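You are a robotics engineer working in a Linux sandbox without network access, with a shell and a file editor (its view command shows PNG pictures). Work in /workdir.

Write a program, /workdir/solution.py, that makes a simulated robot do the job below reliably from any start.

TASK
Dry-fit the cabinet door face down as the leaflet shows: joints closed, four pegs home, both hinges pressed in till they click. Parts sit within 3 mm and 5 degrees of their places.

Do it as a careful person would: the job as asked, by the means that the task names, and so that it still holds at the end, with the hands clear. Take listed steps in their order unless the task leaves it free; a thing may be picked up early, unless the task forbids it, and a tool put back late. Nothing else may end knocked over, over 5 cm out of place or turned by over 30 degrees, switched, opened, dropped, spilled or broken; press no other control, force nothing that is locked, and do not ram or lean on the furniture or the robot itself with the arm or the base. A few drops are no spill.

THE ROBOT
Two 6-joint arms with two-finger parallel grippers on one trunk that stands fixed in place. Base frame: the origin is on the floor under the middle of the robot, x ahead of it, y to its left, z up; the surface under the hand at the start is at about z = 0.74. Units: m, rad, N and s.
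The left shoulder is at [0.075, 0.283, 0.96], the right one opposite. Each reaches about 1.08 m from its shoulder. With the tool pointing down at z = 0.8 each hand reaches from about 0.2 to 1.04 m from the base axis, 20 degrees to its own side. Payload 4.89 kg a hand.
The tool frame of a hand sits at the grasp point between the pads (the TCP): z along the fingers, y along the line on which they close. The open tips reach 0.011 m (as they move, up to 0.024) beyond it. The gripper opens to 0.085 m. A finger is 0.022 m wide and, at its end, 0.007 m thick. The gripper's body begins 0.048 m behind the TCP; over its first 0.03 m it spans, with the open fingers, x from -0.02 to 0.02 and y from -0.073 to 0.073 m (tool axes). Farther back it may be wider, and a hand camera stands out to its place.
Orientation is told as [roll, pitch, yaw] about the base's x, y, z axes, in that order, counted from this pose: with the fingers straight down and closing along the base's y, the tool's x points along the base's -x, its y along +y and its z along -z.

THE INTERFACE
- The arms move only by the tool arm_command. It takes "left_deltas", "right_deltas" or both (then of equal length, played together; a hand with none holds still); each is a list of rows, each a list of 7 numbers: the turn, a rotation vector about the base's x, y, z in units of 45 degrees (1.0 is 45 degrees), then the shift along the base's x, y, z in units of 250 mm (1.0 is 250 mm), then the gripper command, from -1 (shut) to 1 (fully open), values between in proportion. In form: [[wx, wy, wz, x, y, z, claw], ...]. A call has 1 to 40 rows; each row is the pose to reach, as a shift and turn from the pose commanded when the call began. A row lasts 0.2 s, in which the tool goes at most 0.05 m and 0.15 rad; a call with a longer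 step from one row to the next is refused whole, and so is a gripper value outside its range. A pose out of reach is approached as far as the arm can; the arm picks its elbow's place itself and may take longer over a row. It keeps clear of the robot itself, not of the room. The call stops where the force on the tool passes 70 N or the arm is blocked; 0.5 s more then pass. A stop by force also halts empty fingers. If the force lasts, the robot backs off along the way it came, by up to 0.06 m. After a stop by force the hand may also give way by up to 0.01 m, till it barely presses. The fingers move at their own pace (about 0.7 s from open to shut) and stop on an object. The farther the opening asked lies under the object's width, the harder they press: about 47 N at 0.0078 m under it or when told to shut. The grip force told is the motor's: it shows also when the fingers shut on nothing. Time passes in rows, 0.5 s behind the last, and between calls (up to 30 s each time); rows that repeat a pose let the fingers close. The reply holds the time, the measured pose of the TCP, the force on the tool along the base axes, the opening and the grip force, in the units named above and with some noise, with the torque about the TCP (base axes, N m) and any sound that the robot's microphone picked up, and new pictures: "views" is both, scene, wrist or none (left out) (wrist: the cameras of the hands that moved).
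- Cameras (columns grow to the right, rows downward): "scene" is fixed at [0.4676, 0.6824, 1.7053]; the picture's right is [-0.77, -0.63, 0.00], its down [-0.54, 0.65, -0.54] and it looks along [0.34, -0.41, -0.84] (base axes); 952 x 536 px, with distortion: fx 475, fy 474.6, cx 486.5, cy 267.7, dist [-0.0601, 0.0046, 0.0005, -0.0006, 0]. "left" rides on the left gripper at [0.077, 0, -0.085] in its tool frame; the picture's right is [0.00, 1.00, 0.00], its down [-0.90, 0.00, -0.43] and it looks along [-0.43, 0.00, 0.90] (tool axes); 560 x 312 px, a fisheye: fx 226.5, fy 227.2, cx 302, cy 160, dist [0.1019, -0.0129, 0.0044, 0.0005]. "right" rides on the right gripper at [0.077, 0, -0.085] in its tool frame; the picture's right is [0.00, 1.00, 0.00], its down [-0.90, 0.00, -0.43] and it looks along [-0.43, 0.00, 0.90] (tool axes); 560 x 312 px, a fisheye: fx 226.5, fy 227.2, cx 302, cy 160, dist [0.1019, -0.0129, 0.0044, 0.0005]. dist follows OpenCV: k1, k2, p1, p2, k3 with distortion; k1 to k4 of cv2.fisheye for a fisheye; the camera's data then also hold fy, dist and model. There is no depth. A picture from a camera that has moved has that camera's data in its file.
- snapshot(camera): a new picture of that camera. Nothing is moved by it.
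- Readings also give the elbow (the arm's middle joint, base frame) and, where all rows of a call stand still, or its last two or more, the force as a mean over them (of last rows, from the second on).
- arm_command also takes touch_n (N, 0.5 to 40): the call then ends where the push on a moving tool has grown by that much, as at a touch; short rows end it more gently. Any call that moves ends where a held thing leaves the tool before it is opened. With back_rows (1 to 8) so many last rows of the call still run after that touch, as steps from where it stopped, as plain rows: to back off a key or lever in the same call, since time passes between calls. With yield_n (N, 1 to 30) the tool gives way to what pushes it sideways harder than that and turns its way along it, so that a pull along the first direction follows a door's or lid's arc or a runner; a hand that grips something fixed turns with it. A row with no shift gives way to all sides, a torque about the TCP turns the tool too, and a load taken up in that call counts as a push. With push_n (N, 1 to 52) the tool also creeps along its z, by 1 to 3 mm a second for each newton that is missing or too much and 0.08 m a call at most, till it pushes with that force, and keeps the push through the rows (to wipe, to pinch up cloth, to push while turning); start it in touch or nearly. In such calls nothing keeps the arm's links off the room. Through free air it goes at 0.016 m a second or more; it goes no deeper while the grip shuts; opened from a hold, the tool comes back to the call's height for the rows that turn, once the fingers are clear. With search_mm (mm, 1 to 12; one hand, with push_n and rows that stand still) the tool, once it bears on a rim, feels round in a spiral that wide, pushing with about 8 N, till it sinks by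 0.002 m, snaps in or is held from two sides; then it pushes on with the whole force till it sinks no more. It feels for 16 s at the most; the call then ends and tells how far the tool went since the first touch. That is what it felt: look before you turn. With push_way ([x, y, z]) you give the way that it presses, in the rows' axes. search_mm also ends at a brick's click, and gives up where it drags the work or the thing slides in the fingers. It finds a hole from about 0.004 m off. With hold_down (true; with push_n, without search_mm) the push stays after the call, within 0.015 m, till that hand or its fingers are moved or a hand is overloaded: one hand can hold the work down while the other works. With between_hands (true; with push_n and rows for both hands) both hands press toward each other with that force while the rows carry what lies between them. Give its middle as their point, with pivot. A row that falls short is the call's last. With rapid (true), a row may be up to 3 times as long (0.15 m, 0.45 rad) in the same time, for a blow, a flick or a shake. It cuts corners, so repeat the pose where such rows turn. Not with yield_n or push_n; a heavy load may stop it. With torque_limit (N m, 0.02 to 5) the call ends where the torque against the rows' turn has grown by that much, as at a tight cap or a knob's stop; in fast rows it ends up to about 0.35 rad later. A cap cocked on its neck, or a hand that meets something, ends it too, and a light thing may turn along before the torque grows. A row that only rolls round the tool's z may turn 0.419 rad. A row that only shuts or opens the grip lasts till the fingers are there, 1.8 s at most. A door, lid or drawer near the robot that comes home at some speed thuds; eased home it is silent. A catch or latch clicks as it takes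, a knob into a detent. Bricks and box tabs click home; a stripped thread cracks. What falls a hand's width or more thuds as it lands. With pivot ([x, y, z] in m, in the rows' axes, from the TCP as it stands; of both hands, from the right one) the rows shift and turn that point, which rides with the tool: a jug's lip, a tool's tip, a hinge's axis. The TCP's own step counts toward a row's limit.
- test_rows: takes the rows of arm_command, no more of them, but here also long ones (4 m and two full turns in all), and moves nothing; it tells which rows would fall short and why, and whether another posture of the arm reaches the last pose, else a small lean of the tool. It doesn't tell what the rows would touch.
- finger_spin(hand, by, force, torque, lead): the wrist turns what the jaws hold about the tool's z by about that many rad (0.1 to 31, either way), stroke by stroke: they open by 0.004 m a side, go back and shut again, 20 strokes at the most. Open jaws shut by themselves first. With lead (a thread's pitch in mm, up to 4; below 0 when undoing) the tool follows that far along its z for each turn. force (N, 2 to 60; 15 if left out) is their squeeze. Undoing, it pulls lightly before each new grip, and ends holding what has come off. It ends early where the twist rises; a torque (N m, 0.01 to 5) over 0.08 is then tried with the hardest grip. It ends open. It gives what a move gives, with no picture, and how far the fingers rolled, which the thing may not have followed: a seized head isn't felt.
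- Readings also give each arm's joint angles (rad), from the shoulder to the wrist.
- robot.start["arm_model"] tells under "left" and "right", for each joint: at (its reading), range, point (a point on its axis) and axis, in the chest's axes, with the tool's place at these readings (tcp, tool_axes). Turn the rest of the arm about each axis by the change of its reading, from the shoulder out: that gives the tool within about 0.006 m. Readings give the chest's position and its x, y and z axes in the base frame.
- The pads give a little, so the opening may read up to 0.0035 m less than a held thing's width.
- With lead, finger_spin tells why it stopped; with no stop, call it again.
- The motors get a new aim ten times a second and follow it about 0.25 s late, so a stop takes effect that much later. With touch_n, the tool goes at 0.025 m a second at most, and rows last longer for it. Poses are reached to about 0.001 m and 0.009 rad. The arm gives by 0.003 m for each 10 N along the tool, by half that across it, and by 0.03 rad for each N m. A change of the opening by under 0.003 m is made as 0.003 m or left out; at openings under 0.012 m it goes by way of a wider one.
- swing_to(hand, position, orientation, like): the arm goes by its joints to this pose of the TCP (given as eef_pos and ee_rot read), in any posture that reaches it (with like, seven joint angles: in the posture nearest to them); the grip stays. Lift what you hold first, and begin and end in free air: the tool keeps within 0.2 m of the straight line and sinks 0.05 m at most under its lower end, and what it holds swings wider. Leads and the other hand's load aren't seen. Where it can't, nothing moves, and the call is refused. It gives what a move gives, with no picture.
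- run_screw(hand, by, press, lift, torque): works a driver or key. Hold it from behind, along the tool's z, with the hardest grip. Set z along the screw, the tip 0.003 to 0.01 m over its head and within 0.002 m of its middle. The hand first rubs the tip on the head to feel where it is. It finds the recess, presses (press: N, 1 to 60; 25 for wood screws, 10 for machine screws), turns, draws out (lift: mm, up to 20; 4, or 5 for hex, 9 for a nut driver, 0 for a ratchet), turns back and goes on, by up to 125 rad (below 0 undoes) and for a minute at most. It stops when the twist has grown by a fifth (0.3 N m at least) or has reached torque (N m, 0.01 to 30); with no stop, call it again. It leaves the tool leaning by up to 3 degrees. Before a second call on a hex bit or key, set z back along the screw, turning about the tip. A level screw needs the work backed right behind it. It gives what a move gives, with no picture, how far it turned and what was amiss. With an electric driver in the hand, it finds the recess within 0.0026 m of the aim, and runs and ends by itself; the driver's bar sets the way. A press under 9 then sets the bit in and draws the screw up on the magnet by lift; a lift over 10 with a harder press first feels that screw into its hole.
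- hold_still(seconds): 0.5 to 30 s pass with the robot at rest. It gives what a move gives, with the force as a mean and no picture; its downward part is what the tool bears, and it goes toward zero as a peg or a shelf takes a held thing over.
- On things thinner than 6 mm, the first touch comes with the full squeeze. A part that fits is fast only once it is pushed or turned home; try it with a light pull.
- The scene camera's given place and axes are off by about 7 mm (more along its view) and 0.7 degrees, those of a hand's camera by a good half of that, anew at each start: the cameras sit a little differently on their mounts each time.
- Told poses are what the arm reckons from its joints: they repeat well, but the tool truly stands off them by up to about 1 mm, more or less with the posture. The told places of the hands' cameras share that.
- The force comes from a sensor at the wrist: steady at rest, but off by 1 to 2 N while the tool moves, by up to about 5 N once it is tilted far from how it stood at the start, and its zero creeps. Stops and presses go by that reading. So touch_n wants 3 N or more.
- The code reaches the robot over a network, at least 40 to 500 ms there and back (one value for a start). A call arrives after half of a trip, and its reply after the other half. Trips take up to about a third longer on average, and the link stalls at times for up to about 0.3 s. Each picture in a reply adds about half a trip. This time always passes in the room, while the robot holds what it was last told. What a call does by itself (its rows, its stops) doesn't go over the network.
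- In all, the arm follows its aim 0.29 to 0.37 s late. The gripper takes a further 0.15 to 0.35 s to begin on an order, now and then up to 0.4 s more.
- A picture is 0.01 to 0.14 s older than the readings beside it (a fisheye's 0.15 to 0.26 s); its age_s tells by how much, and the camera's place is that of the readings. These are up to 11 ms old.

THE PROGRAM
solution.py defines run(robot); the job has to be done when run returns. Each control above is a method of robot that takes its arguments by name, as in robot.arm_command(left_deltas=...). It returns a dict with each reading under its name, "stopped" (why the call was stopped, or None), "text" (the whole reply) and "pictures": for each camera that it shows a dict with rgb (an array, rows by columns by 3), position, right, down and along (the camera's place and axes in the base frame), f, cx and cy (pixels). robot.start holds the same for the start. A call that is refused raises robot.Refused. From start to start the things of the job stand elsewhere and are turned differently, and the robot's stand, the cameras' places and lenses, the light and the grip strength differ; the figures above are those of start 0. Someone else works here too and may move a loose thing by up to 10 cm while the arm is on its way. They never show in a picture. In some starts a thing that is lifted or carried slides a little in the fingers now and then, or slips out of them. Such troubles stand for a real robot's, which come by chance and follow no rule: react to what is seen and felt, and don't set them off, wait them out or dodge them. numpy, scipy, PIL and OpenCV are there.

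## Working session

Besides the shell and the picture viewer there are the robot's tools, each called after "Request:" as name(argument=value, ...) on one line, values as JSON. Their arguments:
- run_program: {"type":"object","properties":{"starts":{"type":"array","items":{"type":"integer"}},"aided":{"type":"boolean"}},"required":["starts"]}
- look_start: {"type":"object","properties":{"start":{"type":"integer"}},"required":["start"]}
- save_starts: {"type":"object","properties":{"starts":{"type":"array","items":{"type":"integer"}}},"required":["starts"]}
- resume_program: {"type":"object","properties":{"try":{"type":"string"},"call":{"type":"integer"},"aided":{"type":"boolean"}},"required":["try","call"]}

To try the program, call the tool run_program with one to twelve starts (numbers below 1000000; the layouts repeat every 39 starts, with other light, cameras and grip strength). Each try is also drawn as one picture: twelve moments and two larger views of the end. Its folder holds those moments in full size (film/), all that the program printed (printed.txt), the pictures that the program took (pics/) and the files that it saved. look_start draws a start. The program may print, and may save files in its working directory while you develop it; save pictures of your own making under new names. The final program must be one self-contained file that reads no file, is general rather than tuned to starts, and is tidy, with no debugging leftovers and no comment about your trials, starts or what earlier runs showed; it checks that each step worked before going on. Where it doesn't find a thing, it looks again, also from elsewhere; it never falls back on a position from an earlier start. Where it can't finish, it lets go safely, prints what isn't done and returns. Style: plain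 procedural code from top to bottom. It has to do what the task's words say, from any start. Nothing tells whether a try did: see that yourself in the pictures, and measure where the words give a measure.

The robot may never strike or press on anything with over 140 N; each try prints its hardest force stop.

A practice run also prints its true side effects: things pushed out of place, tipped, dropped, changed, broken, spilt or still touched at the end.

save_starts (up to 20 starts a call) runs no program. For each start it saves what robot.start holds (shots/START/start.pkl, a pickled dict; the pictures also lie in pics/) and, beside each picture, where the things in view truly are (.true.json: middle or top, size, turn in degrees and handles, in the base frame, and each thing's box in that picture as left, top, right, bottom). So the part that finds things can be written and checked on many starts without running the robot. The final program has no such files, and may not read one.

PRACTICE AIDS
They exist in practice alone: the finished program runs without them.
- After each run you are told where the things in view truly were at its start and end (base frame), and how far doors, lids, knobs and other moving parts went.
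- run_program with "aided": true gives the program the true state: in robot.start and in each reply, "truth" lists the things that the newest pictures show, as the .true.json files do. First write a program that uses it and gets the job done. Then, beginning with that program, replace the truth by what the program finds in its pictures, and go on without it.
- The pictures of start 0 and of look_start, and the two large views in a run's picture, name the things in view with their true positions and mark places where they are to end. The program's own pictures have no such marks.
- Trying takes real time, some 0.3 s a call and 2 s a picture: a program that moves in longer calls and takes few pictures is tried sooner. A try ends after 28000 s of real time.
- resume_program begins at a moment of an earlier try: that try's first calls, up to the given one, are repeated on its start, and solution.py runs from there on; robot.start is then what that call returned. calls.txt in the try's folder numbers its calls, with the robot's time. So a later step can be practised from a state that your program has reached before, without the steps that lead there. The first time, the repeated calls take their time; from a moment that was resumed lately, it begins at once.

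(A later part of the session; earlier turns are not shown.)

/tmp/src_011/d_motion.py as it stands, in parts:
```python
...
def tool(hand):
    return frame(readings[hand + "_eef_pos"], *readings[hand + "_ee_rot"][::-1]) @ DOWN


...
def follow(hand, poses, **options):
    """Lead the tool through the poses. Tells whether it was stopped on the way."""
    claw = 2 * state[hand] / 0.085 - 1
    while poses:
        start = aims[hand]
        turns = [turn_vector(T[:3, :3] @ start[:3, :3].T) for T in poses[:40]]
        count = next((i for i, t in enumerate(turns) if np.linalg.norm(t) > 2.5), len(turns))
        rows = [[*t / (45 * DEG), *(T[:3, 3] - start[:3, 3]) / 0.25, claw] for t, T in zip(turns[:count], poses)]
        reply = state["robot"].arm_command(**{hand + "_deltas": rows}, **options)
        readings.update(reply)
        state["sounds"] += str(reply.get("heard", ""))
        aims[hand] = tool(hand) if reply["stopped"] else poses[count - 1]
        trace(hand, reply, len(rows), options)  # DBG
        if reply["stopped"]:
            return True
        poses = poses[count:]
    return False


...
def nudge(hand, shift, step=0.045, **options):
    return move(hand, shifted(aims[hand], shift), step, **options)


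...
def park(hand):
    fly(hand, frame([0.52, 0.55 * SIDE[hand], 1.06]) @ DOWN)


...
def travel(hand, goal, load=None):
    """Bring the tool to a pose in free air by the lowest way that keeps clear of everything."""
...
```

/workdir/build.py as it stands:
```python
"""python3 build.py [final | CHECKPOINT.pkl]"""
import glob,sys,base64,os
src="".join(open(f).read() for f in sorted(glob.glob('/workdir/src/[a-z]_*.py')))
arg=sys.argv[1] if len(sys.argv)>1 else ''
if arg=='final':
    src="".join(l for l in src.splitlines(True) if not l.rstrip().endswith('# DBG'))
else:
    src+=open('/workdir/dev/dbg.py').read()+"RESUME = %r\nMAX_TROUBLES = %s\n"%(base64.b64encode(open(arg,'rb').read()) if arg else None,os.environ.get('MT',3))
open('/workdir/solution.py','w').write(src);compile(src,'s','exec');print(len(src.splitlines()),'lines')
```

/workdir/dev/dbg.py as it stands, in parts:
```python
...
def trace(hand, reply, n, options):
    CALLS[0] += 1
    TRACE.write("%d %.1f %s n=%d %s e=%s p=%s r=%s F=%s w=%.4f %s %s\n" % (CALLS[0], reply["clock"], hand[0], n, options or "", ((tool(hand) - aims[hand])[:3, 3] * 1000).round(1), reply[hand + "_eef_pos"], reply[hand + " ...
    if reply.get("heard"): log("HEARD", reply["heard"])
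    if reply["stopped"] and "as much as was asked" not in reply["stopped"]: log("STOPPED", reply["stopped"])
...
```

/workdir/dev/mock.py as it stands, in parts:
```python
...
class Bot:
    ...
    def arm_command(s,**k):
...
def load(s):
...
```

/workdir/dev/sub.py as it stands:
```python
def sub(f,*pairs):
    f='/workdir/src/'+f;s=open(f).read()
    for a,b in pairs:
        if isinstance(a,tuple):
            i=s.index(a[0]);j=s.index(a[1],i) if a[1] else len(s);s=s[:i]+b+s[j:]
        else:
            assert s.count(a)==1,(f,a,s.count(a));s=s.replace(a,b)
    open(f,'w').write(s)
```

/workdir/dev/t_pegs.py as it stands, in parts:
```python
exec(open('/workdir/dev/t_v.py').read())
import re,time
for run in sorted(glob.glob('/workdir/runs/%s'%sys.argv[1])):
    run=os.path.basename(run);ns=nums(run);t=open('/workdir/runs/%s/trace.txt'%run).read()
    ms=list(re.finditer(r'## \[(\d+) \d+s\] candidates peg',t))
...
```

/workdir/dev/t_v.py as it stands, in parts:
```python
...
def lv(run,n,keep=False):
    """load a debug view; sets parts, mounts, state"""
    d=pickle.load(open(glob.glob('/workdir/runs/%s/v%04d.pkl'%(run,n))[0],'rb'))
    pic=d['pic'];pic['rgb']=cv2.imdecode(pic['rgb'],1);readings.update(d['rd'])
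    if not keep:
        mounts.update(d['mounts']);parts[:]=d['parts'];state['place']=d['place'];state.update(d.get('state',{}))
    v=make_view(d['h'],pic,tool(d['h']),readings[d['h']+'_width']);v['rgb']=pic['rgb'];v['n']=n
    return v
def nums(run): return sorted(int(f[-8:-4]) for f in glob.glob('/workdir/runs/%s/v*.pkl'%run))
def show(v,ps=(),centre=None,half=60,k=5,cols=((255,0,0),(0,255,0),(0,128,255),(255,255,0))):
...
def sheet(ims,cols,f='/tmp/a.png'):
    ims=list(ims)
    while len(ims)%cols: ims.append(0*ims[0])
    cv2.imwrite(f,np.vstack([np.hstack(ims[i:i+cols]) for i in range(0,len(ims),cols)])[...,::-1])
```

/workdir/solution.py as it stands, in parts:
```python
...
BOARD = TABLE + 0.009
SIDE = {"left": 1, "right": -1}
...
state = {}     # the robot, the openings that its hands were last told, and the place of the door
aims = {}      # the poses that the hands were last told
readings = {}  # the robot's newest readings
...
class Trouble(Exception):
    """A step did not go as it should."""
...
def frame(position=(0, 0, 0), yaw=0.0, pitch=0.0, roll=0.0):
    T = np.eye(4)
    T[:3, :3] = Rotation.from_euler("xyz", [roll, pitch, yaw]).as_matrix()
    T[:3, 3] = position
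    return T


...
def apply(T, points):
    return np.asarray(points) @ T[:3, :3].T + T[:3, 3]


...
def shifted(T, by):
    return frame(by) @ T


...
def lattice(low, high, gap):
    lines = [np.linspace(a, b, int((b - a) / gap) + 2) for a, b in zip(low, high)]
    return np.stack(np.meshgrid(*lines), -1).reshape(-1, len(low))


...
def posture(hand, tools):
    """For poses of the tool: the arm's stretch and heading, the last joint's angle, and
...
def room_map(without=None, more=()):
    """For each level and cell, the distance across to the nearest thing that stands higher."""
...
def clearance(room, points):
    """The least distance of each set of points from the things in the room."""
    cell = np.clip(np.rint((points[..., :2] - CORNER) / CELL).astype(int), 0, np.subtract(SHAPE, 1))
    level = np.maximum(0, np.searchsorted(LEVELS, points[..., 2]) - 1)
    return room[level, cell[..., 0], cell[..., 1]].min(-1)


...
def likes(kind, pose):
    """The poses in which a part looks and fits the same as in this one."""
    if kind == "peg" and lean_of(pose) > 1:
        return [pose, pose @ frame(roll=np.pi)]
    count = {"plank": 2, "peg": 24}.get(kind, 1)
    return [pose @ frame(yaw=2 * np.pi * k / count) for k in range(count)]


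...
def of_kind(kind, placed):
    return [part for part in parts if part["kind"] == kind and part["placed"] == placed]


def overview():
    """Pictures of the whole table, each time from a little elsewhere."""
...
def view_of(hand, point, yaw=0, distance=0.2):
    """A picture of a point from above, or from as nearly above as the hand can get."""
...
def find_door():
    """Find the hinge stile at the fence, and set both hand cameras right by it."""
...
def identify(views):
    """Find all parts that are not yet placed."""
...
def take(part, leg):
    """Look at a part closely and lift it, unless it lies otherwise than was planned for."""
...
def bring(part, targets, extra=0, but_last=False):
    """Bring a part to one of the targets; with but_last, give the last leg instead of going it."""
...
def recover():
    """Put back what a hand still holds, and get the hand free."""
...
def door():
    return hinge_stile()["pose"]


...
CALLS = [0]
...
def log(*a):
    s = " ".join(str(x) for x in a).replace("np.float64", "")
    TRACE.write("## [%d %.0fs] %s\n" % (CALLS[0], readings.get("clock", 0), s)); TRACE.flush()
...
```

View /tmp/a.png

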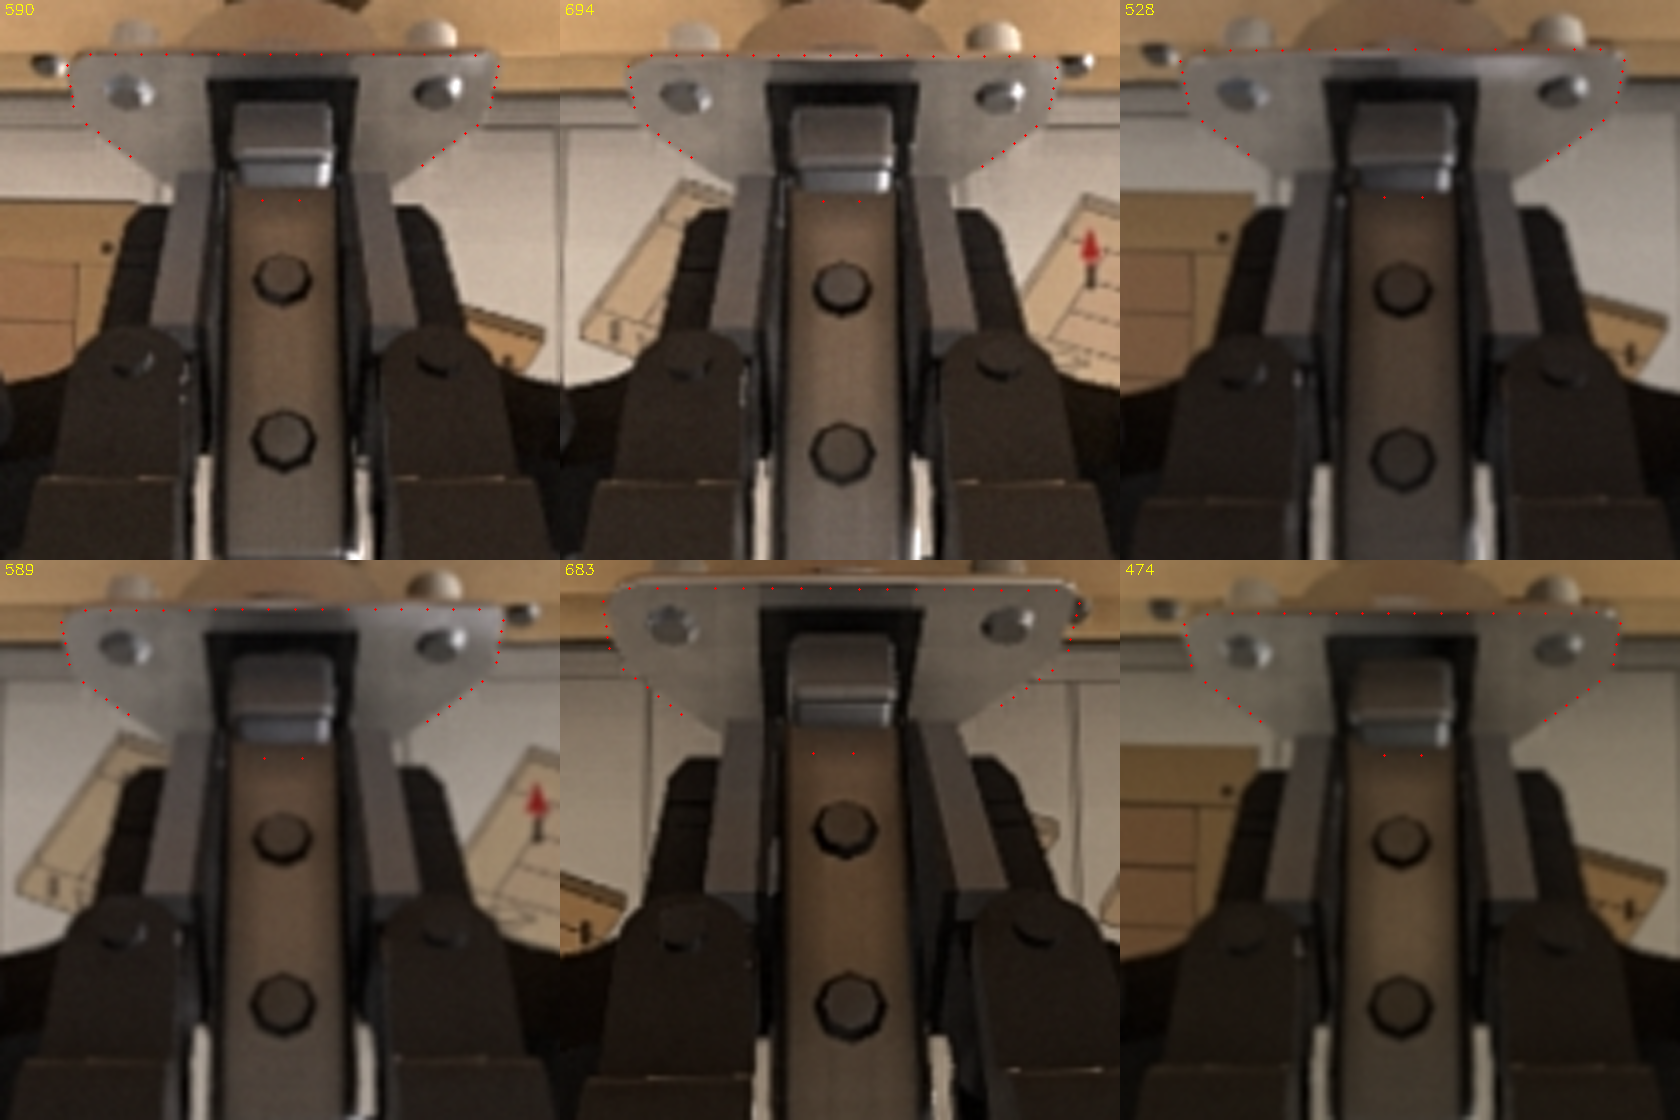

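```bash
cd /workdir; cp -r src /tmp/src_012; python3 - <<'EOF'
exec(open('dev/sub.py').read())
sub('d_motion.py',('''        if reply["stopped"]:
            return True
''','''        if "left the tool" in str(reply["stopped"]):
            state["held"] = None
            raise Trouble("a part slipped out of the %s hand" % hand)
        if reply["stopped"]:
            return True
'''))
EOF
cat > dev/exp_drop.py <<'EOF'

def run(robot):
    readings.update(robot.start)
    aims.update({hand: tool(hand) for hand in SIDE})
    state.update(robot=robot, left=0.085, right=0.085, working="right", held=None, holder=[], missed=[], overviews=0, sounds="")
    find_door()
    rng = np.random.default_rng(int(state["place"][0, 3] * 1e7) % 100000)
    for hinge in sorted(of_kind("hinge", False), key=awkwardness):
        try:
            leg = bring(hinge, likes("hinge", door() @ frame([0.0025, 0.07, 0.027])), but_last=True)
            hand = leg["hand"]
            if not take(hinge, leg): continue
            room = room_map(hinge)
            spots = apply(state["place"], lattice((-0.25, -0.15, 0), (-0.08, 0.55, 0), 0.02)[::2]); spots[:, 2] = BOARD + 0.002
            gap = clearance(room, spots[:, None]); spot_ = spots[gap.argmax()]
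            a = rng.uniform(0, 2 * np.pi); way = np.array([np.cos(a), np.sin(a), 0])
            mid = frame([*spot_[:2], 0.83], rng.uniform(-0.6, 0.6), rng.choice([0, 0, -0.4, -0.8])) @ leg["grasp"]
            if mid[2, 2] > -0.6 or posture(hand, mid)[0] > 0.76: mid = frame([*spot_[:2], 0.83]) @ leg["grasp"]
            travel(hand, shifted(mid, -0.09 * way), hinge)
            rows = [[0, 0, 0, *(way * 0.03 * k / 0.25), -1 if k < 2 else 0.2] for k in range(1, 6)]
            reply = robot.arm_command(**{hand + "_deltas": rows}); readings.update(reply); aims[hand] = tool(hand); CALLS[0] += 1
            state["held"] = None; state[hand] = 0.085
            nudge(hand, 0.1 * Z)
            reply = robot.snapshot(camera="scene"); CALLS[0] += 1
            hs = [t for t in reply["truth"] if "hinge" in t["name"] and "cup" in t["name"]]
            t = min(hs, key=lambda t: np.linalg.norm(np.array(t["centre"]) - spot_))
            log("DROPPED", t)
            hinge["pose"] = frame(t["centre"])
            for yaw, d in ((0, 0.2), (50, 0.2), (-50, 0.2), (0, 0.3)):
                view_of(hand, np.array(t["centre"]), yaw, d)
        except (Trouble, robot.Refused) as trouble:
            log("TROUBLE", trouble); recover()
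    log("FINAL OVERVIEW")
    identify(overview())
    park(state["working"])
EOF
python3 build.py; cat dev/exp_drop.py >> solution.py; python3 -c "
import json;t=json.load(open('shots/7/pics/000_scene.true.json'));t=t if isinstance(t,list) else t['things'];print([o for o in t if 'cup' in o['name']])"
```

```text
1648 lines
[{'name': 'cup hinge', 'centre': [0.963, 0.422, 0.756], 'size': [0.062, 0.037, 0.078], 'yaw': 175.0, 'tilt': 107, 'foot_top_z': [0.72, 0.793], 'box': [453, 151, 482, 174]}, {'name': 'cup hinge', 'centre': [0.907, 0.515, 0.761], 'size': [0.062, 0.037, 0.078], 'yaw': 38.0, 'tilt': 104, 'foot_top_z': [0.733, 0.788], 'box': [409, 142, 439, 156]}]
```

Request:
run_program(starts=[0,1,3,5,8,9,10,11,12,16,17,18], aided=true)

```text
start 0: the program ran to its end; ended at 359 s after 168 calls; force stops 0; side effects: none; picture: runs/013_start0/film.png
truly, at the start (base frame, m): plain stile middle [0.942, -0.221, 0.758], turned 178.0 degrees; grooved rail middle [0.696, 0.017, 0.758], turned 64.0 degrees; grooved rail middle [0.724, -0.22, 0.758], turned 4.0 degrees; beadboard plank middle [0.735, 0.395, 0.755], turned 0.0 degrees; beadboard plank middle [0.735, 0.48, 0.755], turned 0.0 degrees; beadboard plank middle [0.714, 0.612, 0.755], turned -170.0 degrees; walnut peg middle [0.9, -0.02, 0.769], turned -90.0 degrees; walnut peg middle [0.9, -0.06, 0.769], turned -90.0 degrees; walnut peg middle [0.9, -0.1, 0.769], turned -90.0 degrees; walnut peg middle [0.9, -0.14, 0.769], turned -90.0 degrees; cup hinge middle [0.894, 0.635, 0.756], turned -89.0 degrees; cup hinge middle [0.772, 0.303, 0.761], turned -171.0 degrees; door parts board middle [0.775, 0.18, 0.751], turned -90.0 degrees
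truly, at the end (base frame, m): plain stile middle [0.942, -0.221, 0.758], turned 178.0 degrees; grooved rail middle [0.696, 0.017, 0.758], turned 64.0 degrees; grooved rail middle [0.724, -0.22, 0.758], turned 4.0 degrees; beadboard plank middle [0.735, 0.395, 0.755], turned 0.0 degrees; beadboard plank middle [0.735, 0.48, 0.755], turned 0.0 degrees; beadboard plank middle [0.714, 0.612, 0.755], turned -170.0 degrees; walnut peg middle [0.9, -0.02, 0.769], turned -90.0 degrees; walnut peg middle [0.9, -0.06, 0.769], turned -90.0 degrees; walnut peg middle [0.9, -0.1, 0.769], turned -90.0 degrees; walnut peg middle [0.9, -0.14, 0.769], turned -90.0 degrees; cup hinge middle [0.699, 0.265, 0.765], turned -59.0 degrees; cup hinge middle [0.766, 0.191, 0.765], turned -77.0 degrees

start 1: the program ran to its end; ended at 347 s after 168 calls; force stops 0; side effects: none; picture: runs/013_start1/film.png
truly, at the start (base frame, m): plain stile middle [0.852, -0.287, 0.758], turned -14.0 degrees; grooved rail middle [0.756, -0.004, 0.758], turned 23.0 degrees; grooved rail middle [0.735, -0.17, 0.758], turned 90.0 degrees; beadboard plank middle [0.696, 0.26, 0.755], turned 80.0 degrees; beadboard plank middle [0.735, 0.43, 0.755], turned 0.0 degrees; beadboard plank middle [0.769, 0.553, 0.755], turned -176.0 degrees; walnut peg middle [0.9, -0.07, 0.769], turned -90.0 degrees; walnut peg middle [0.9, -0.11, 0.769], turned -90.0 degrees; walnut peg middle [0.9, -0.15, 0.769], turned -90.0 degrees; walnut peg middle [0.9, -0.19, 0.769], turned -90.0 degrees; cup hinge middle [0.814, 0.154, 0.761], turned 101.0 degrees; cup hinge middle [0.905, 0.348, 0.761], turned -140.0 degrees; door parts board middle [0.775, 0.13, 0.751], turned -90.0 degrees
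truly, at the end (base frame, m): plain stile middle [0.852, -0.287, 0.758], turned -14.0 degrees; grooved rail middle [0.756, -0.004, 0.758], turned 23.0 degrees; grooved rail middle [0.735, -0.17, 0.758], turned 90.0 degrees; beadboard plank middle [0.696, 0.26, 0.755], turned 80.0 degrees; beadboard plank middle [0.735, 0.43, 0.755], turned 0.0 degrees; beadboard plank middle [0.769, 0.553, 0.755], turned -176.0 degrees; walnut peg middle [0.9, -0.07, 0.769], turned -90.0 degrees; walnut peg middle [0.9, -0.11, 0.769], turned -90.0 degrees; walnut peg middle [0.9, -0.15, 0.769], turned -90.0 degrees; walnut peg middle [0.9, -0.19, 0.769], turned -90.0 degrees; cup hinge middle [0.647, 0.727, 0.779], turned -128.0 degrees; cup hinge middle [0.789, 0.633, 0.76], turned -166.0 degrees

start 3: the program ran to its end; ended at 358 s after 165 calls; force stops 0; side effects: none; picture: runs/013_start3/film.png
truly, at the start (base frame, m): plain stile middle [0.846, -0.237, 0.758], turned 180.0 degrees; grooved rail middle [0.715, -0.053, 0.758], turned -70.0 degrees; grooved rail middle [0.743, -0.163, 0.758], turned -84.0 degrees; beadboard plank middle [0.735, 0.345, 0.755], turned 0.0 degrees; beadboard plank middle [0.735, 0.43, 0.755], turned 0.0 degrees; beadboard plank middle [0.735, 0.515, 0.755], turned 0.0 degrees; walnut peg middle [0.9, -0.07, 0.769], turned -90.0 degrees; walnut peg middle [0.9, -0.11, 0.769], turned -90.0 degrees; walnut peg middle [0.9, -0.15, 0.769], turned -90.0 degrees; walnut peg middle [0.9, -0.19, 0.769], turned -90.0 degrees; cup hinge middle [0.817, 0.244, 0.761], turned -24.0 degrees; cup hinge middle [0.91, 0.518, 0.761], turned 171.0 degrees; door parts board middle [0.775, 0.13, 0.751], turned -90.0 degrees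; hinge stile middle [0.9, 0.13, 0.758], turned -90.0 degrees
truly, at the end (base frame, m): plain stile middle [0.846, -0.237, 0.758], turned 180.0 degrees; grooved rail middle [0.715, -0.053, 0.758], turned -70.0 degrees; grooved rail middle [0.743, -0.163, 0.758], turned -84.0 degrees; beadboard plank middle [0.735, 0.345, 0.755], turned 0.0 degrees; beadboard plank middle [0.735, 0.43, 0.755], turned 0.0 degrees; beadboard plank middle [0.735, 0.515, 0.755], turned 0.0 degrees; walnut peg middle [0.9, -0.07, 0.769], turned -90.0 degrees; walnut peg middle [0.9, -0.11, 0.769], turned -90.0 degrees; walnut peg middle [0.9, -0.15, 0.769], turned -90.0 degrees; walnut peg middle [0.9, -0.19, 0.769], turned -90.0 degrees; cup hinge middle [0.727, 0.192, 0.765], turned -68.0 degrees

start 5: the program ran to its end; ended at 310 s after 142 calls; force stops 0; side effects: none; picture: runs/013_start5/film.png
truly, at the start (base frame, m): plain stile middle [0.775, -0.205, 0.758], turned 0.0 degrees; grooved rail middle [0.69, 0.037, 0.758], turned -15.0 degrees; grooved rail middle [0.735, -0.12, 0.758], turned 90.0 degrees; beadboard plank middle [0.735, 0.395, 0.755], turned 0.0 degrees; beadboard plank middle [0.735, 0.48, 0.755], turned 0.0 degrees; beadboard plank middle [0.797, 0.632, 0.754], turned -77.0 degrees; walnut peg middle [0.9, -0.02, 0.769], turned -90.0 degrees; walnut peg middle [0.9, -0.06, 0.769], turned -90.0 degrees; walnut peg middle [0.9, -0.1, 0.769], turned -90.0 degrees; walnut peg middle [0.9, -0.14, 0.769], turned -90.0 degrees; cup hinge middle [0.824, 0.174, 0.761], turned 66.0 degrees; cup hinge middle [0.946, 0.457, 0.757], turned 50.0 degrees; door parts board middle [0.775, 0.18, 0.751], turned -90.0 degrees; hinge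 stile middle [0.9, 0.18, 0.758], turned -90.0 degrees
truly, at the end (base frame, m): plain stile middle [0.775, -0.205, 0.758], turned 0.0 degrees; grooved rail middle [0.69, 0.037, 0.758], turned -15.0 degrees; grooved rail middle [0.735, -0.12, 0.758], turned 90.0 degrees; beadboard plank middle [0.735, 0.395, 0.755], turned 0.0 degrees; beadboard plank middle [0.735, 0.48, 0.755], turned 0.0 degrees; beadboard plank middle [0.797, 0.632, 0.754], turned -77.0 degrees; walnut peg middle [0.9, -0.02, 0.769], turned -90.0 degrees; walnut peg middle [0.9, -0.06, 0.769], turned -90.0 degrees; walnut peg middle [0.9, -0.1, 0.769], turned -90.0 degrees; walnut peg middle [0.9, -0.14, 0.769], turned -90.0 degrees; cup hinge middle [0.819, 0.184, 0.761], turned 82.0 degrees; cup hinge middle [0.723, 0.227, 0.765], turned -89.0 degrees

start 8: the program ran to its end; ended at 419 s after 181 calls; force stops 0; side effects: door hinge1 on the floor; picture: runs/013_start8/film.png
truly, at the start (base frame, m): plain stile middle [0.855, -0.302, 0.758], turned 12.0 degrees; grooved rail middle [0.759, 0.005, 0.758], turned 12.0 degrees; grooved rail middle [0.735, -0.17, 0.758], turned 90.0 degrees; beadboard plank middle [0.69, 0.247, 0.755], turned -45.0 degrees; beadboard plank middle [0.94, 0.422, 0.755], turned 3.0 degrees; beadboard plank middle [0.73, 0.54, 0.755], turned 179.0 degrees; walnut peg middle [0.9, -0.07, 0.769], turned -90.0 degrees; walnut peg middle [0.9, -0.11, 0.769], turned -90.0 degrees; walnut peg middle [0.9, -0.15, 0.769], turned -90.0 degrees; walnut peg middle [0.9, -0.19, 0.769], turned -90.0 degrees; cup hinge middle [0.82, 0.262, 0.761], turned -91.0 degrees; cup hinge middle [0.899, 0.559, 0.761], turned 109.0 degrees; door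 parts board middle [0.775, 0.13, 0.751], turned -90.0 degrees; hinge stile middle [0.9, 0.13, 0.758], turned -90.0 degrees
truly, at the end (base frame, m): plain stile middle [0.855, -0.303, 0.758], turned 12.0 degrees; grooved rail middle [0.759, 0.005, 0.758], turned 12.0 degrees; grooved rail middle [0.735, -0.17, 0.758], turned 90.0 degrees; beadboard plank middle [0.69, 0.247, 0.755], turned -45.0 degrees; beadboard plank middle [0.94, 0.422, 0.755], turned 3.0 degrees; beadboard plank middle [0.73, 0.54, 0.755], turned 179.0 degrees; walnut peg middle [0.9, -0.07, 0.769], turned -90.0 degrees; walnut peg middle [0.9, -0.11, 0.769], turned -90.0 degrees; walnut peg middle [0.9, -0.15, 0.769], turned -90.0 degrees; walnut peg middle [0.9, -0.19, 0.769], turned -90.0 degrees; cup hinge middle [0.867, 0.682, 0.756], turned -91.0 degrees; cup hinge middle [-0.224, 0.691, 0.016], turned 99.0 degrees

start 9: the program ran to its end; ended at 343 s after 162 calls; force stops 0; side effects: door hinge0 on the floor; door hinge1 on the floor; picture: runs/013_start9/film.png
truly, at the start (base frame, m): plain stile middle [0.775, -0.255, 0.758], turned 0.0 degrees; grooved rail middle [0.772, -0.019, 0.758], turned -31.0 degrees; grooved rail middle [0.735, -0.17, 0.758], turned 90.0 degrees; beadboard plank middle [0.669, 0.284, 0.755], turned -131.0 degrees; beadboard plank middle [0.735, 0.43, 0.755], turned 0.0 degrees; beadboard plank middle [0.682, 0.548, 0.755], turned 18.0 degrees; walnut peg middle [0.9, -0.07, 0.769], turned -90.0 degrees; walnut peg middle [0.9, -0.11, 0.769], turned -90.0 degrees; walnut peg middle [0.9, -0.15, 0.769], turned -90.0 degrees; walnut peg middle [0.9, -0.19, 0.769], turned -90.0 degrees; cup hinge middle [0.825,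 0.235, 0.761], turned 66.0 degrees; cup hinge middle [0.903, 0.535, 0.761], turned -98.0 degrees; door parts board middle [0.775, 0.13, 0.751], turned -90.0 degrees
truly, at the end (base frame, m): plain stile middle [0.775, -0.255, 0.758], turned 0.0 degrees; grooved rail middle [0.772, -0.019, 0.758], turned -31.0 degrees; grooved rail middle [0.735, -0.17, 0.758], turned 90.0 degrees; beadboard plank middle [0.669, 0.284, 0.755], turned -131.0 degrees; beadboard plank middle [0.735, 0.43, 0.755], turned 0.0 degrees; beadboard plank middle [0.682, 0.548, 0.755], turned 18.0 degrees; walnut peg middle [0.9, -0.07, 0.769], turned -90.0 degrees; walnut peg middle [0.9, -0.11, 0.769], turned -90.0 degrees; walnut peg middle [0.9, -0.15, 0.769], turned -90.0 degrees; walnut peg middle [0.9, -0.19, 0.769], turned -90.0 degrees; cup hinge middle [0.468, -0.367, 0.012], turned 141.0 degrees; cup hinge middle [0.586, -0.273, 0.012], turned -36.0 degrees

start 10: the program ran to its end; ended at 294 s after 136 calls; force stops 0; side effects: none; picture: runs/013_start10/film.png
truly, at the start (base frame, m): plain stile middle [0.838, -0.307, 0.758], turned -177.0 degrees; grooved rail middle [0.653, 0.055, 0.758], turned -29.0 degrees; grooved rail middle [0.735, -0.22, 0.758], turned 90.0 degrees; beadboard plank middle [0.735, 0.295, 0.755], turned 0.0 degrees; beadboard plank middle [0.735, 0.38, 0.755], turned 0.0 degrees; beadboard plank middle [0.735, 0.465, 0.755], turned 0.0 degrees; walnut peg middle [0.9, -0.12, 0.769], turned -90.0 degrees; walnut peg middle [0.9, -0.16, 0.769], turned -90.0 degrees; walnut peg middle [0.9, -0.2, 0.769], turned -90.0 degrees; walnut peg middle [0.9, -0.24, 0.769], turned -90.0 degrees; cup hinge middle [0.901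, 0.32, 0.788], turned -90.0 degrees; cup hinge middle [0.774, 0.216, 0.761], turned -30.0 degrees; door parts board middle [0.775, 0.08, 0.751], turned -90.0 degrees
truly, at the end (base frame, m): plain stile middle [0.838, -0.307, 0.758], turned -177.0 degrees; grooved rail middle [0.653, 0.055, 0.758], turned -29.0 degrees; grooved rail middle [0.735, -0.22, 0.758], turned 90.0 degrees; beadboard plank middle [0.735, 0.295, 0.755], turned 0.0 degrees; beadboard plank middle [0.735, 0.38, 0.755], turned 0.0 degrees; beadboard plank middle [0.735, 0.465, 0.755], turned 0.0 degrees; walnut peg middle [0.9, -0.12, 0.769], turned -90.0 degrees; walnut peg middle [0.9, -0.16, 0.769], turned -90.0 degrees; walnut peg middle [0.9, -0.2, 0.769], turned -90.0 degrees; walnut peg middle [0.9, -0.24, 0.769], turned -90.0 degrees; cup hinge middle [0.715, 0.641, 0.752], turned -90.0 degrees; cup hinge middle [0.675, 0.666, 0.756], turned -60.0 degrees; cabinet hinge middle [0.682, 0.892, 0.835], turned 179.0 degrees

start 11: the program ran to its end; ended at 356 s after 164 calls; force stops 0; side effects: none; picture: runs/013_start11/film.png
truly, at the start (base frame, m): plain stile middle [0.775, -0.255, 0.758], turned 0.0 degrees; grooved rail middle [0.784, -0.021, 0.758], turned -13.0 degrees; grooved rail middle [0.735, -0.17, 0.758], turned 90.0 degrees; beadboard plank middle [0.711, 0.28, 0.755], turned 105.0 degrees; beadboard plank middle [0.735, 0.43, 0.755], turned 0.0 degrees; beadboard plank middle [0.715, 0.518, 0.755], turned -179.0 degrees; walnut peg middle [0.9, -0.07, 0.769], turned -90.0 degrees; walnut peg middle [0.9, -0.11, 0.769], turned -90.0 degrees; walnut peg middle [0.9, -0.15, 0.769], turned -90.0 degrees; walnut peg middle [0.9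, -0.19, 0.769], turned -90.0 degrees; cup hinge middle [0.932, 0.473, 0.758], turned 88.0 degrees; cup hinge middle [0.811, 0.29, 0.761], turned -133.0 degrees; door parts board middle [0.775, 0.13, 0.751], turned -90.0 degrees
truly, at the end (base frame, m): plain stile middle [0.775, -0.255, 0.758], turned 0.0 degrees; grooved rail middle [0.784, -0.021, 0.758], turned -13.0 degrees; grooved rail middle [0.735, -0.17, 0.758], turned 90.0 degrees; beadboard plank middle [0.711, 0.28, 0.755], turned 105.0 degrees; beadboard plank middle [0.735, 0.43, 0.755], turned 0.0 degrees; beadboard plank middle [0.715, 0.518, 0.755], turned -179.0 degrees; walnut peg middle [0.9, -0.07, 0.769], turned -90.0 degrees; walnut peg middle [0.9, -0.11, 0.769], turned -90.0 degrees; walnut peg middle [0.9, -0.15, 0.769], turned -90.0 degrees; walnut peg middle [0.9, -0.19, 0.769], turned -90.0 degrees; cup hinge middle [0.712, 0.669, 0.752], turned -56.0 degrees; cup hinge middle [0.609, 0.699, 0.779], turned -100.0 degrees

start 12: the program ran to its end; ended at 377 s after 168 calls; force stops 0; side effects: none; picture: runs/013_start12/film.png
truly, at the start (base frame, m): plain stile middle [0.714, -0.266, 0.758], turned 35.0 degrees; grooved rail middle [0.687, 0.043, 0.758], turned -25.0 degrees; grooved rail middle [0.735, -0.12, 0.758], turned 90.0 degrees; beadboard plank middle [0.726, 0.299, 0.755], turned 80.0 degrees; beadboard plank middle [0.942, 0.441, 0.755], turned -176.0 degrees; beadboard plank middle [0.785, 0.547, 0.755], turned 168.0 degrees; walnut peg middle [0.9, -0.02, 0.769], turned -90.0 degrees; walnut peg middle [0.9, -0.06, 0.769], turned -90.0 degrees; walnut peg middle [0.9, -0.1, 0.769], turned -90.0 degrees; walnut peg middle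 [0.9, -0.14, 0.769], turned -90.0 degrees; cup hinge middle [0.648, 0.327, 0.761], turned 104.0 degrees; cup hinge middle [0.835, 0.289, 0.763], turned 93.0 degrees; door parts board middle [0.775, 0.18, 0.751], turned -90.0 degrees
truly, at the end (base frame, m): plain stile middle [0.714, -0.266, 0.758], turned 35.0 degrees; grooved rail middle [0.687, 0.043, 0.758], turned -25.0 degrees; grooved rail middle [0.735, -0.12, 0.758], turned 90.0 degrees; beadboard plank middle [0.726, 0.299, 0.755], turned 80.0 degrees; beadboard plank middle [0.942, 0.441, 0.755], turned -176.0 degrees; beadboard plank middle [0.785, 0.547, 0.755], turned 168.0 degrees; walnut peg middle [0.9, -0.02, 0.769], turned -90.0 degrees; walnut peg middle [0.9, -0.06, 0.769], turned -90.0 degrees; walnut peg middle [0.9, -0.1, 0.769], turned -90.0 degrees; walnut peg middle [0.9, -0.14, 0.769], turned -90.0 degrees; cup hinge middle [0.801, 0.769, 0.779], turned -109.0 degrees; cup hinge middle [0.598, 0.732, 0.779], turned -93.0 degrees

start 16: the program ran to its end; ended at 355 s after 152 calls; force stops 0; side effects: none; picture: runs/013_start16/film.png
truly, at the start (base frame, m): plain stile middle [0.849, -0.258, 0.758], turned 0.0 degrees; grooved rail middle [0.681, -0.09, 0.758], turned -137.0 degrees; grooved rail middle [0.651, 0.134, 0.758], turned 173.0 degrees; beadboard plank middle [0.837, 0.394, 0.755], turned -1.0 degrees; beadboard plank middle [0.735, 0.48, 0.755], turned 0.0 degrees; beadboard plank middle [0.833, 0.608, 0.755], turned -32.0 degrees; walnut peg middle [0.9, -0.02, 0.769], turned -90.0 degrees; walnut peg middle [0.9, -0.06, 0.769], turned -90.0 degrees; walnut peg middle [0.9, -0.1, 0.769], turned -90.0 degrees; walnut peg middle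 [0.9, -0.14, 0.769], turned -90.0 degrees; cup hinge middle [0.883, 0.467, 0.761], turned -18.0 degrees; cup hinge middle [0.807, 0.311, 0.761], turned -163.0 degrees; door parts board middle [0.775, 0.18, 0.751], turned -90.0 degrees; hinge stile middle [0.9, 0.18, 0.758], turned -90.0 degrees
truly, at the end (base frame, m): plain stile middle [0.849, -0.258, 0.758], turned 0.0 degrees; grooved rail middle [0.681, -0.09, 0.758], turned -137.0 degrees; grooved rail middle [0.651, 0.134, 0.758], turned 173.0 degrees; beadboard plank middle [0.837, 0.394, 0.755], turned -1.0 degrees; beadboard plank middle [0.735, 0.48, 0.755], turned 0.0 degrees; beadboard plank middle [0.833, 0.608, 0.755], turned -32.0 degrees; walnut peg middle [0.9, -0.02, 0.769], turned -90.0 degrees; walnut peg middle [0.9, -0.06, 0.769], turned -90.0 degrees; walnut peg middle [0.9, -0.1, 0.769], turned -90.0 degrees; walnut peg middle [0.9, -0.14, 0.769], turned -90.0 degrees; cup hinge middle [0.73, 0.061, 0.788], turned -82.0 degrees; cup hinge middle [0.714, 0.697, 0.756], turned -128.0 degrees

start 17: the program ran to its end; ended at 315 s after 151 calls; force stops 0; side effects: door hinge1 on the floor; picture: runs/013_start17/film.png
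truly, at the start (base frame, m): plain stile middle [0.882, -0.216, 0.758], turned 171.0 degrees; grooved rail middle [0.733, 0.027, 0.758], turned -5.0 degrees; grooved rail middle [0.735, -0.12, 0.758], turned 90.0 degrees; beadboard plank middle [0.703, 0.31, 0.755], turned -93.0 degrees; beadboard plank middle [0.735, 0.48, 0.755], turned 0.0 degrees; beadboard plank middle [0.759, 0.621, 0.755], turned -33.0 degrees; walnut peg middle [0.9, -0.02, 0.769], turned -90.0 degrees; walnut peg middle [0.9, -0.06, 0.769], turned -90.0 degrees; walnut peg middle [0.9, -0.1, 0.769], turned -90.0 degrees; walnut peg middle [0.9, -0.14, 0.769], turned -90.0 degrees; cup hinge middle [0.774, 0.384, 0.761], turned -34.0 degrees; cup hinge middle [0.884, 0.478, 0.761], turned -137.0 degrees; door parts board middle [0.775, 0.18, 0.751], turned -90.0 degrees; hinge stile middle [0.9, 0.18, 0.758], turned -90.0 degrees
truly, at the end (base frame, m): plain stile middle [0.882, -0.216, 0.758], turned 171.0 degrees; grooved rail middle [0.733, 0.027, 0.758], turned -5.0 degrees; grooved rail middle [0.735, -0.12, 0.758], turned 90.0 degrees; beadboard plank middle [0.703, 0.31, 0.755], turned -93.0 degrees; beadboard plank middle [0.735, 0.48, 0.755], turned 0.0 degrees; beadboard plank middle [0.759, 0.621, 0.755], turned -33.0 degrees; walnut peg middle [0.9, -0.02, 0.769], turned -90.0 degrees; walnut peg middle [0.9, -0.06, 0.769], turned -90.0 degrees; walnut peg middle [0.9, -0.1, 0.769], turned -90.0 degrees; cup hinge middle [0.942, 0.746, 0.756], turned -67.0 degrees; cup hinge middle [0.749, 0.93, 0.012], turned -136.0 degrees

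start 18: the program ran to its end; ended at 371 s after 170 calls; force stops 0; side effects: none; picture: runs/013_start18/film.png
truly, at the start (base frame, m): plain stile middle [0.741, -0.245, 0.758], turned 138.0 degrees; grooved rail middle [0.735, -0.085, 0.758], turned -90.0 degrees; grooved rail middle [0.719, 0.01, 0.758], turned -74.0 degrees; beadboard plank middle [0.766, 0.292, 0.755], turned 47.0 degrees; beadboard plank middle [0.735, 0.43, 0.755], turned 0.0 degrees; beadboard plank middle [0.735, 0.515, 0.755], turned 0.0 degrees; walnut peg middle [0.9, -0.07, 0.769], turned -90.0 degrees; walnut peg middle [0.9, -0.11, 0.769], turned -90.0 degrees; walnut peg middle [0.9, -0.15, 0.769], turned -90.0 degrees; walnut peg middle [0.9, -0.19, 0.769], turned -90.0 degrees; cup hinge middle [0.787, 0.127, 0.761], turned -142.0 degrees; cup hinge middle [0.907, 0.524, 0.761], turned 78.0 degrees; door parts board middle [0.775, 0.13, 0.751], turned -90.0 degrees
truly, at the end (base frame, m): plain stile middle [0.741, -0.245, 0.758], turned 138.0 degrees; grooved rail middle [0.735, -0.085, 0.758], turned -90.0 degrees; grooved rail middle [0.719, 0.01, 0.758], turned -74.0 degrees; beadboard plank middle [0.766, 0.292, 0.755], turned 47.0 degrees; beadboard plank middle [0.735, 0.43, 0.755], turned 0.0 degrees; beadboard plank middle [0.735, 0.515, 0.755], turned 0.0 degrees; walnut peg middle [0.9, -0.07, 0.769], turned -90.0 degrees; walnut peg middle [0.9, -0.11, 0.769], turned -90.0 degrees; walnut peg middle [0.9, -0.15, 0.769], turned -90.0 degrees; cup hinge middle [0.712, 0.727, 0.754], turned -9.0 degrees; cup hinge middle [0.835, 0.671, 0.779], turned -92.0 degrees
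```

```bash
cd /workdir; grep -H "DROPPED\|TROUBLE" runs/013_*/trace.txt | sed "s/'name': 'cup hinge', //; s/'size.*'yaw'/yaw/; s/'box.*//" | cut -c6-170; python3 - <<'EOF'
exec(open('dev/t_v.py').read())
import re
ims=[]
for run in sorted(glob.glob('/workdir/runs/013*')):
    run=os.path.basename(run);t=open('/workdir/runs/%s/trace.txt'%run).read();ns=nums(run)
    for m in re.finditer(r'## \[(\d+) \d+s\] DROPPED (.*)',t):
        d=eval(m[2]);n=int(m[1])
        if d['centre'][2]<0.7 or d['tilt']<5: continue
        for k in [k for k in ns if k>n][:2]:
            v=lv(run,k);im=show(v,[],d['centre'],half=50,k=3);cv2.putText(im,'%s t%d z%.3f'%(run[9:],d['tilt'],d['centre'][2]),(4,290),0,.6,(255,0,0),2);ims.append(im)
sheet(ims,6)
EOF
```

```text
013_start0/trace.txt:## [80 179s] DROPPED {'centre': [0.766, 0.191, 0.765], yaw: -77.0, 'tilt': 96, 'foot_top_z': [0.742, 0.787]}
013_start0/trace.txt:## [134 276s] DROPPED {'centre': [0.699, 0.265, 0.765], yaw: -59.0, 'tilt': 96, 'foot_top_z': [0.742, 0.787]}
013_start1/trace.txt:## [96 197s] DROPPED {'centre': [0.647, 0.727, 0.779], yaw: -128.0, 'tilt': 0, 'foot_top_z': [0.74, 0.817]}
013_start1/trace.txt:## [134 268s] DROPPED {'centre': [0.789, 0.633, 0.76], yaw: -166.0, 'tilt': 99, 'foot_top_z': [0.718, 0.802]}
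013_start10/trace.txt:## [80 176s] DROPPED {'centre': [0.676, 0.666, 0.756], yaw: -60.0, 'tilt': 96, 'foot_top_z': [0.733, 0.778]}
013_start10/trace.txt:## [102 212s] DROPPED {'centre': [0.715, 0.641, 0.752], yaw: -90.0, 'tilt': 104, 'foot_top_z': [0.724, 0.779]}
013_start11/trace.txt:## [77 176s] DROPPED {'centre': [0.609, 0.699, 0.779], yaw: -100.0, 'tilt': 0, 'foot_top_z': [0.74, 0.817]}
013_start11/trace.txt:## [130 274s] DROPPED {'centre': [0.712, 0.669, 0.752], yaw: -56.0, 'tilt': 104, 'foot_top_z': [0.724, 0.779]}
013_start12/trace.txt:## [78 182s] DROPPED {'centre': [0.801, 0.769, 0.779], yaw: -109.0, 'tilt': 0, 'foot_top_z': [0.74, 0.817]}
013_start12/trace.txt:## [134 292s] DROPPED {'centre': [0.598, 0.732, 0.779], yaw: -93.0, 'tilt': 0, 'foot_top_z': [0.74, 0.817]}
013_start16/trace.txt:## [80 191s] DROPPED {'centre': [0.714, 0.697, 0.756], yaw: -128.0, 'tilt': 96, 'foot_top_z': [0.733, 0.778]}
013_start16/trace.txt:## [118 267s] DROPPED {'centre': [0.73, 0.061, 0.788], yaw: -82.0, 'tilt': 0, 'foot_top_z': [0.749, 0.826]}
013_start17/trace.txt:## [78 164s] DROPPED {'centre': [0.942, 0.746, 0.756], yaw: -67.0, 'tilt': 96, 'foot_top_z': [0.733, 0.778]}
013_start17/trace.txt:## [117 237s] DROPPED {'centre': [0.942, 0.746, 0.756], yaw: -67.0, 'tilt': 96, 'foot_top_z': [0.733, 0.778]}
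013_start18/trace.txt:## [80 181s] DROPPED {'centre': [0.712, 0.727, 0.754], yaw: -9.0, 'tilt': 99, 'foot_top_z': [0.729, 0.779]}
013_start18/trace.txt:## [136 289s] DROPPED {'centre': [0.835, 0.671, 0.779], yaw: -92.0, 'tilt': 0, 'foot_top_z': [0.74, 0.817]}
013_start3/trace.txt:## [78 172s] DROPPED {'centre': [0.91, 0.518, 0.761], yaw: 171.0, 'tilt': 104, 'foot_top_z': [0.733, 0.788]}
013_start3/trace.txt:## [131 273s] DROPPED {'centre': [0.727, 0.192, 0.765], yaw: -68.0, 'tilt': 96, 'foot_top_z': [0.742, 0.787]}
013_start5/trace.txt:## [59 134s] TROUBLE a part slipped out of the left hand
013_start5/trace.txt:## [108 227s] DROPPED {'centre': [0.723, 0.227, 0.765], yaw: -89.0, 'tilt': 96, 'foot_top_z': [0.742, 0.787]}
013_start8/trace.txt:## [93 218s] DROPPED {'centre': [0.867, 0.682, 0.756], yaw: -91.0, 'tilt': 96, 'foot_top_z': [0.733, 0.778]}
013_start8/trace.txt:## [147 329s] DROPPED {'centre': [0.867, 0.682, 0.756], yaw: -91.0, 'tilt': 96, 'foot_top_z': [0.733, 0.778]}
013_start9/trace.txt:## [95 193s] DROPPED {'centre': [0.903, 0.535, 0.761], yaw: -98.0, 'tilt': 104, 'foot_top_z': [0.733, 0.788]}
013_start9/trace.txt:## [132 263s] DROPPED {'centre': [0.586, -0.273, 0.012], yaw: -36.0, 'tilt': 104, 'foot_top_z': [-0.016, 0.039]}
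013_start9/trace.txt:## [134 270s] TROUBLE the left hand did not get where it was sent
```

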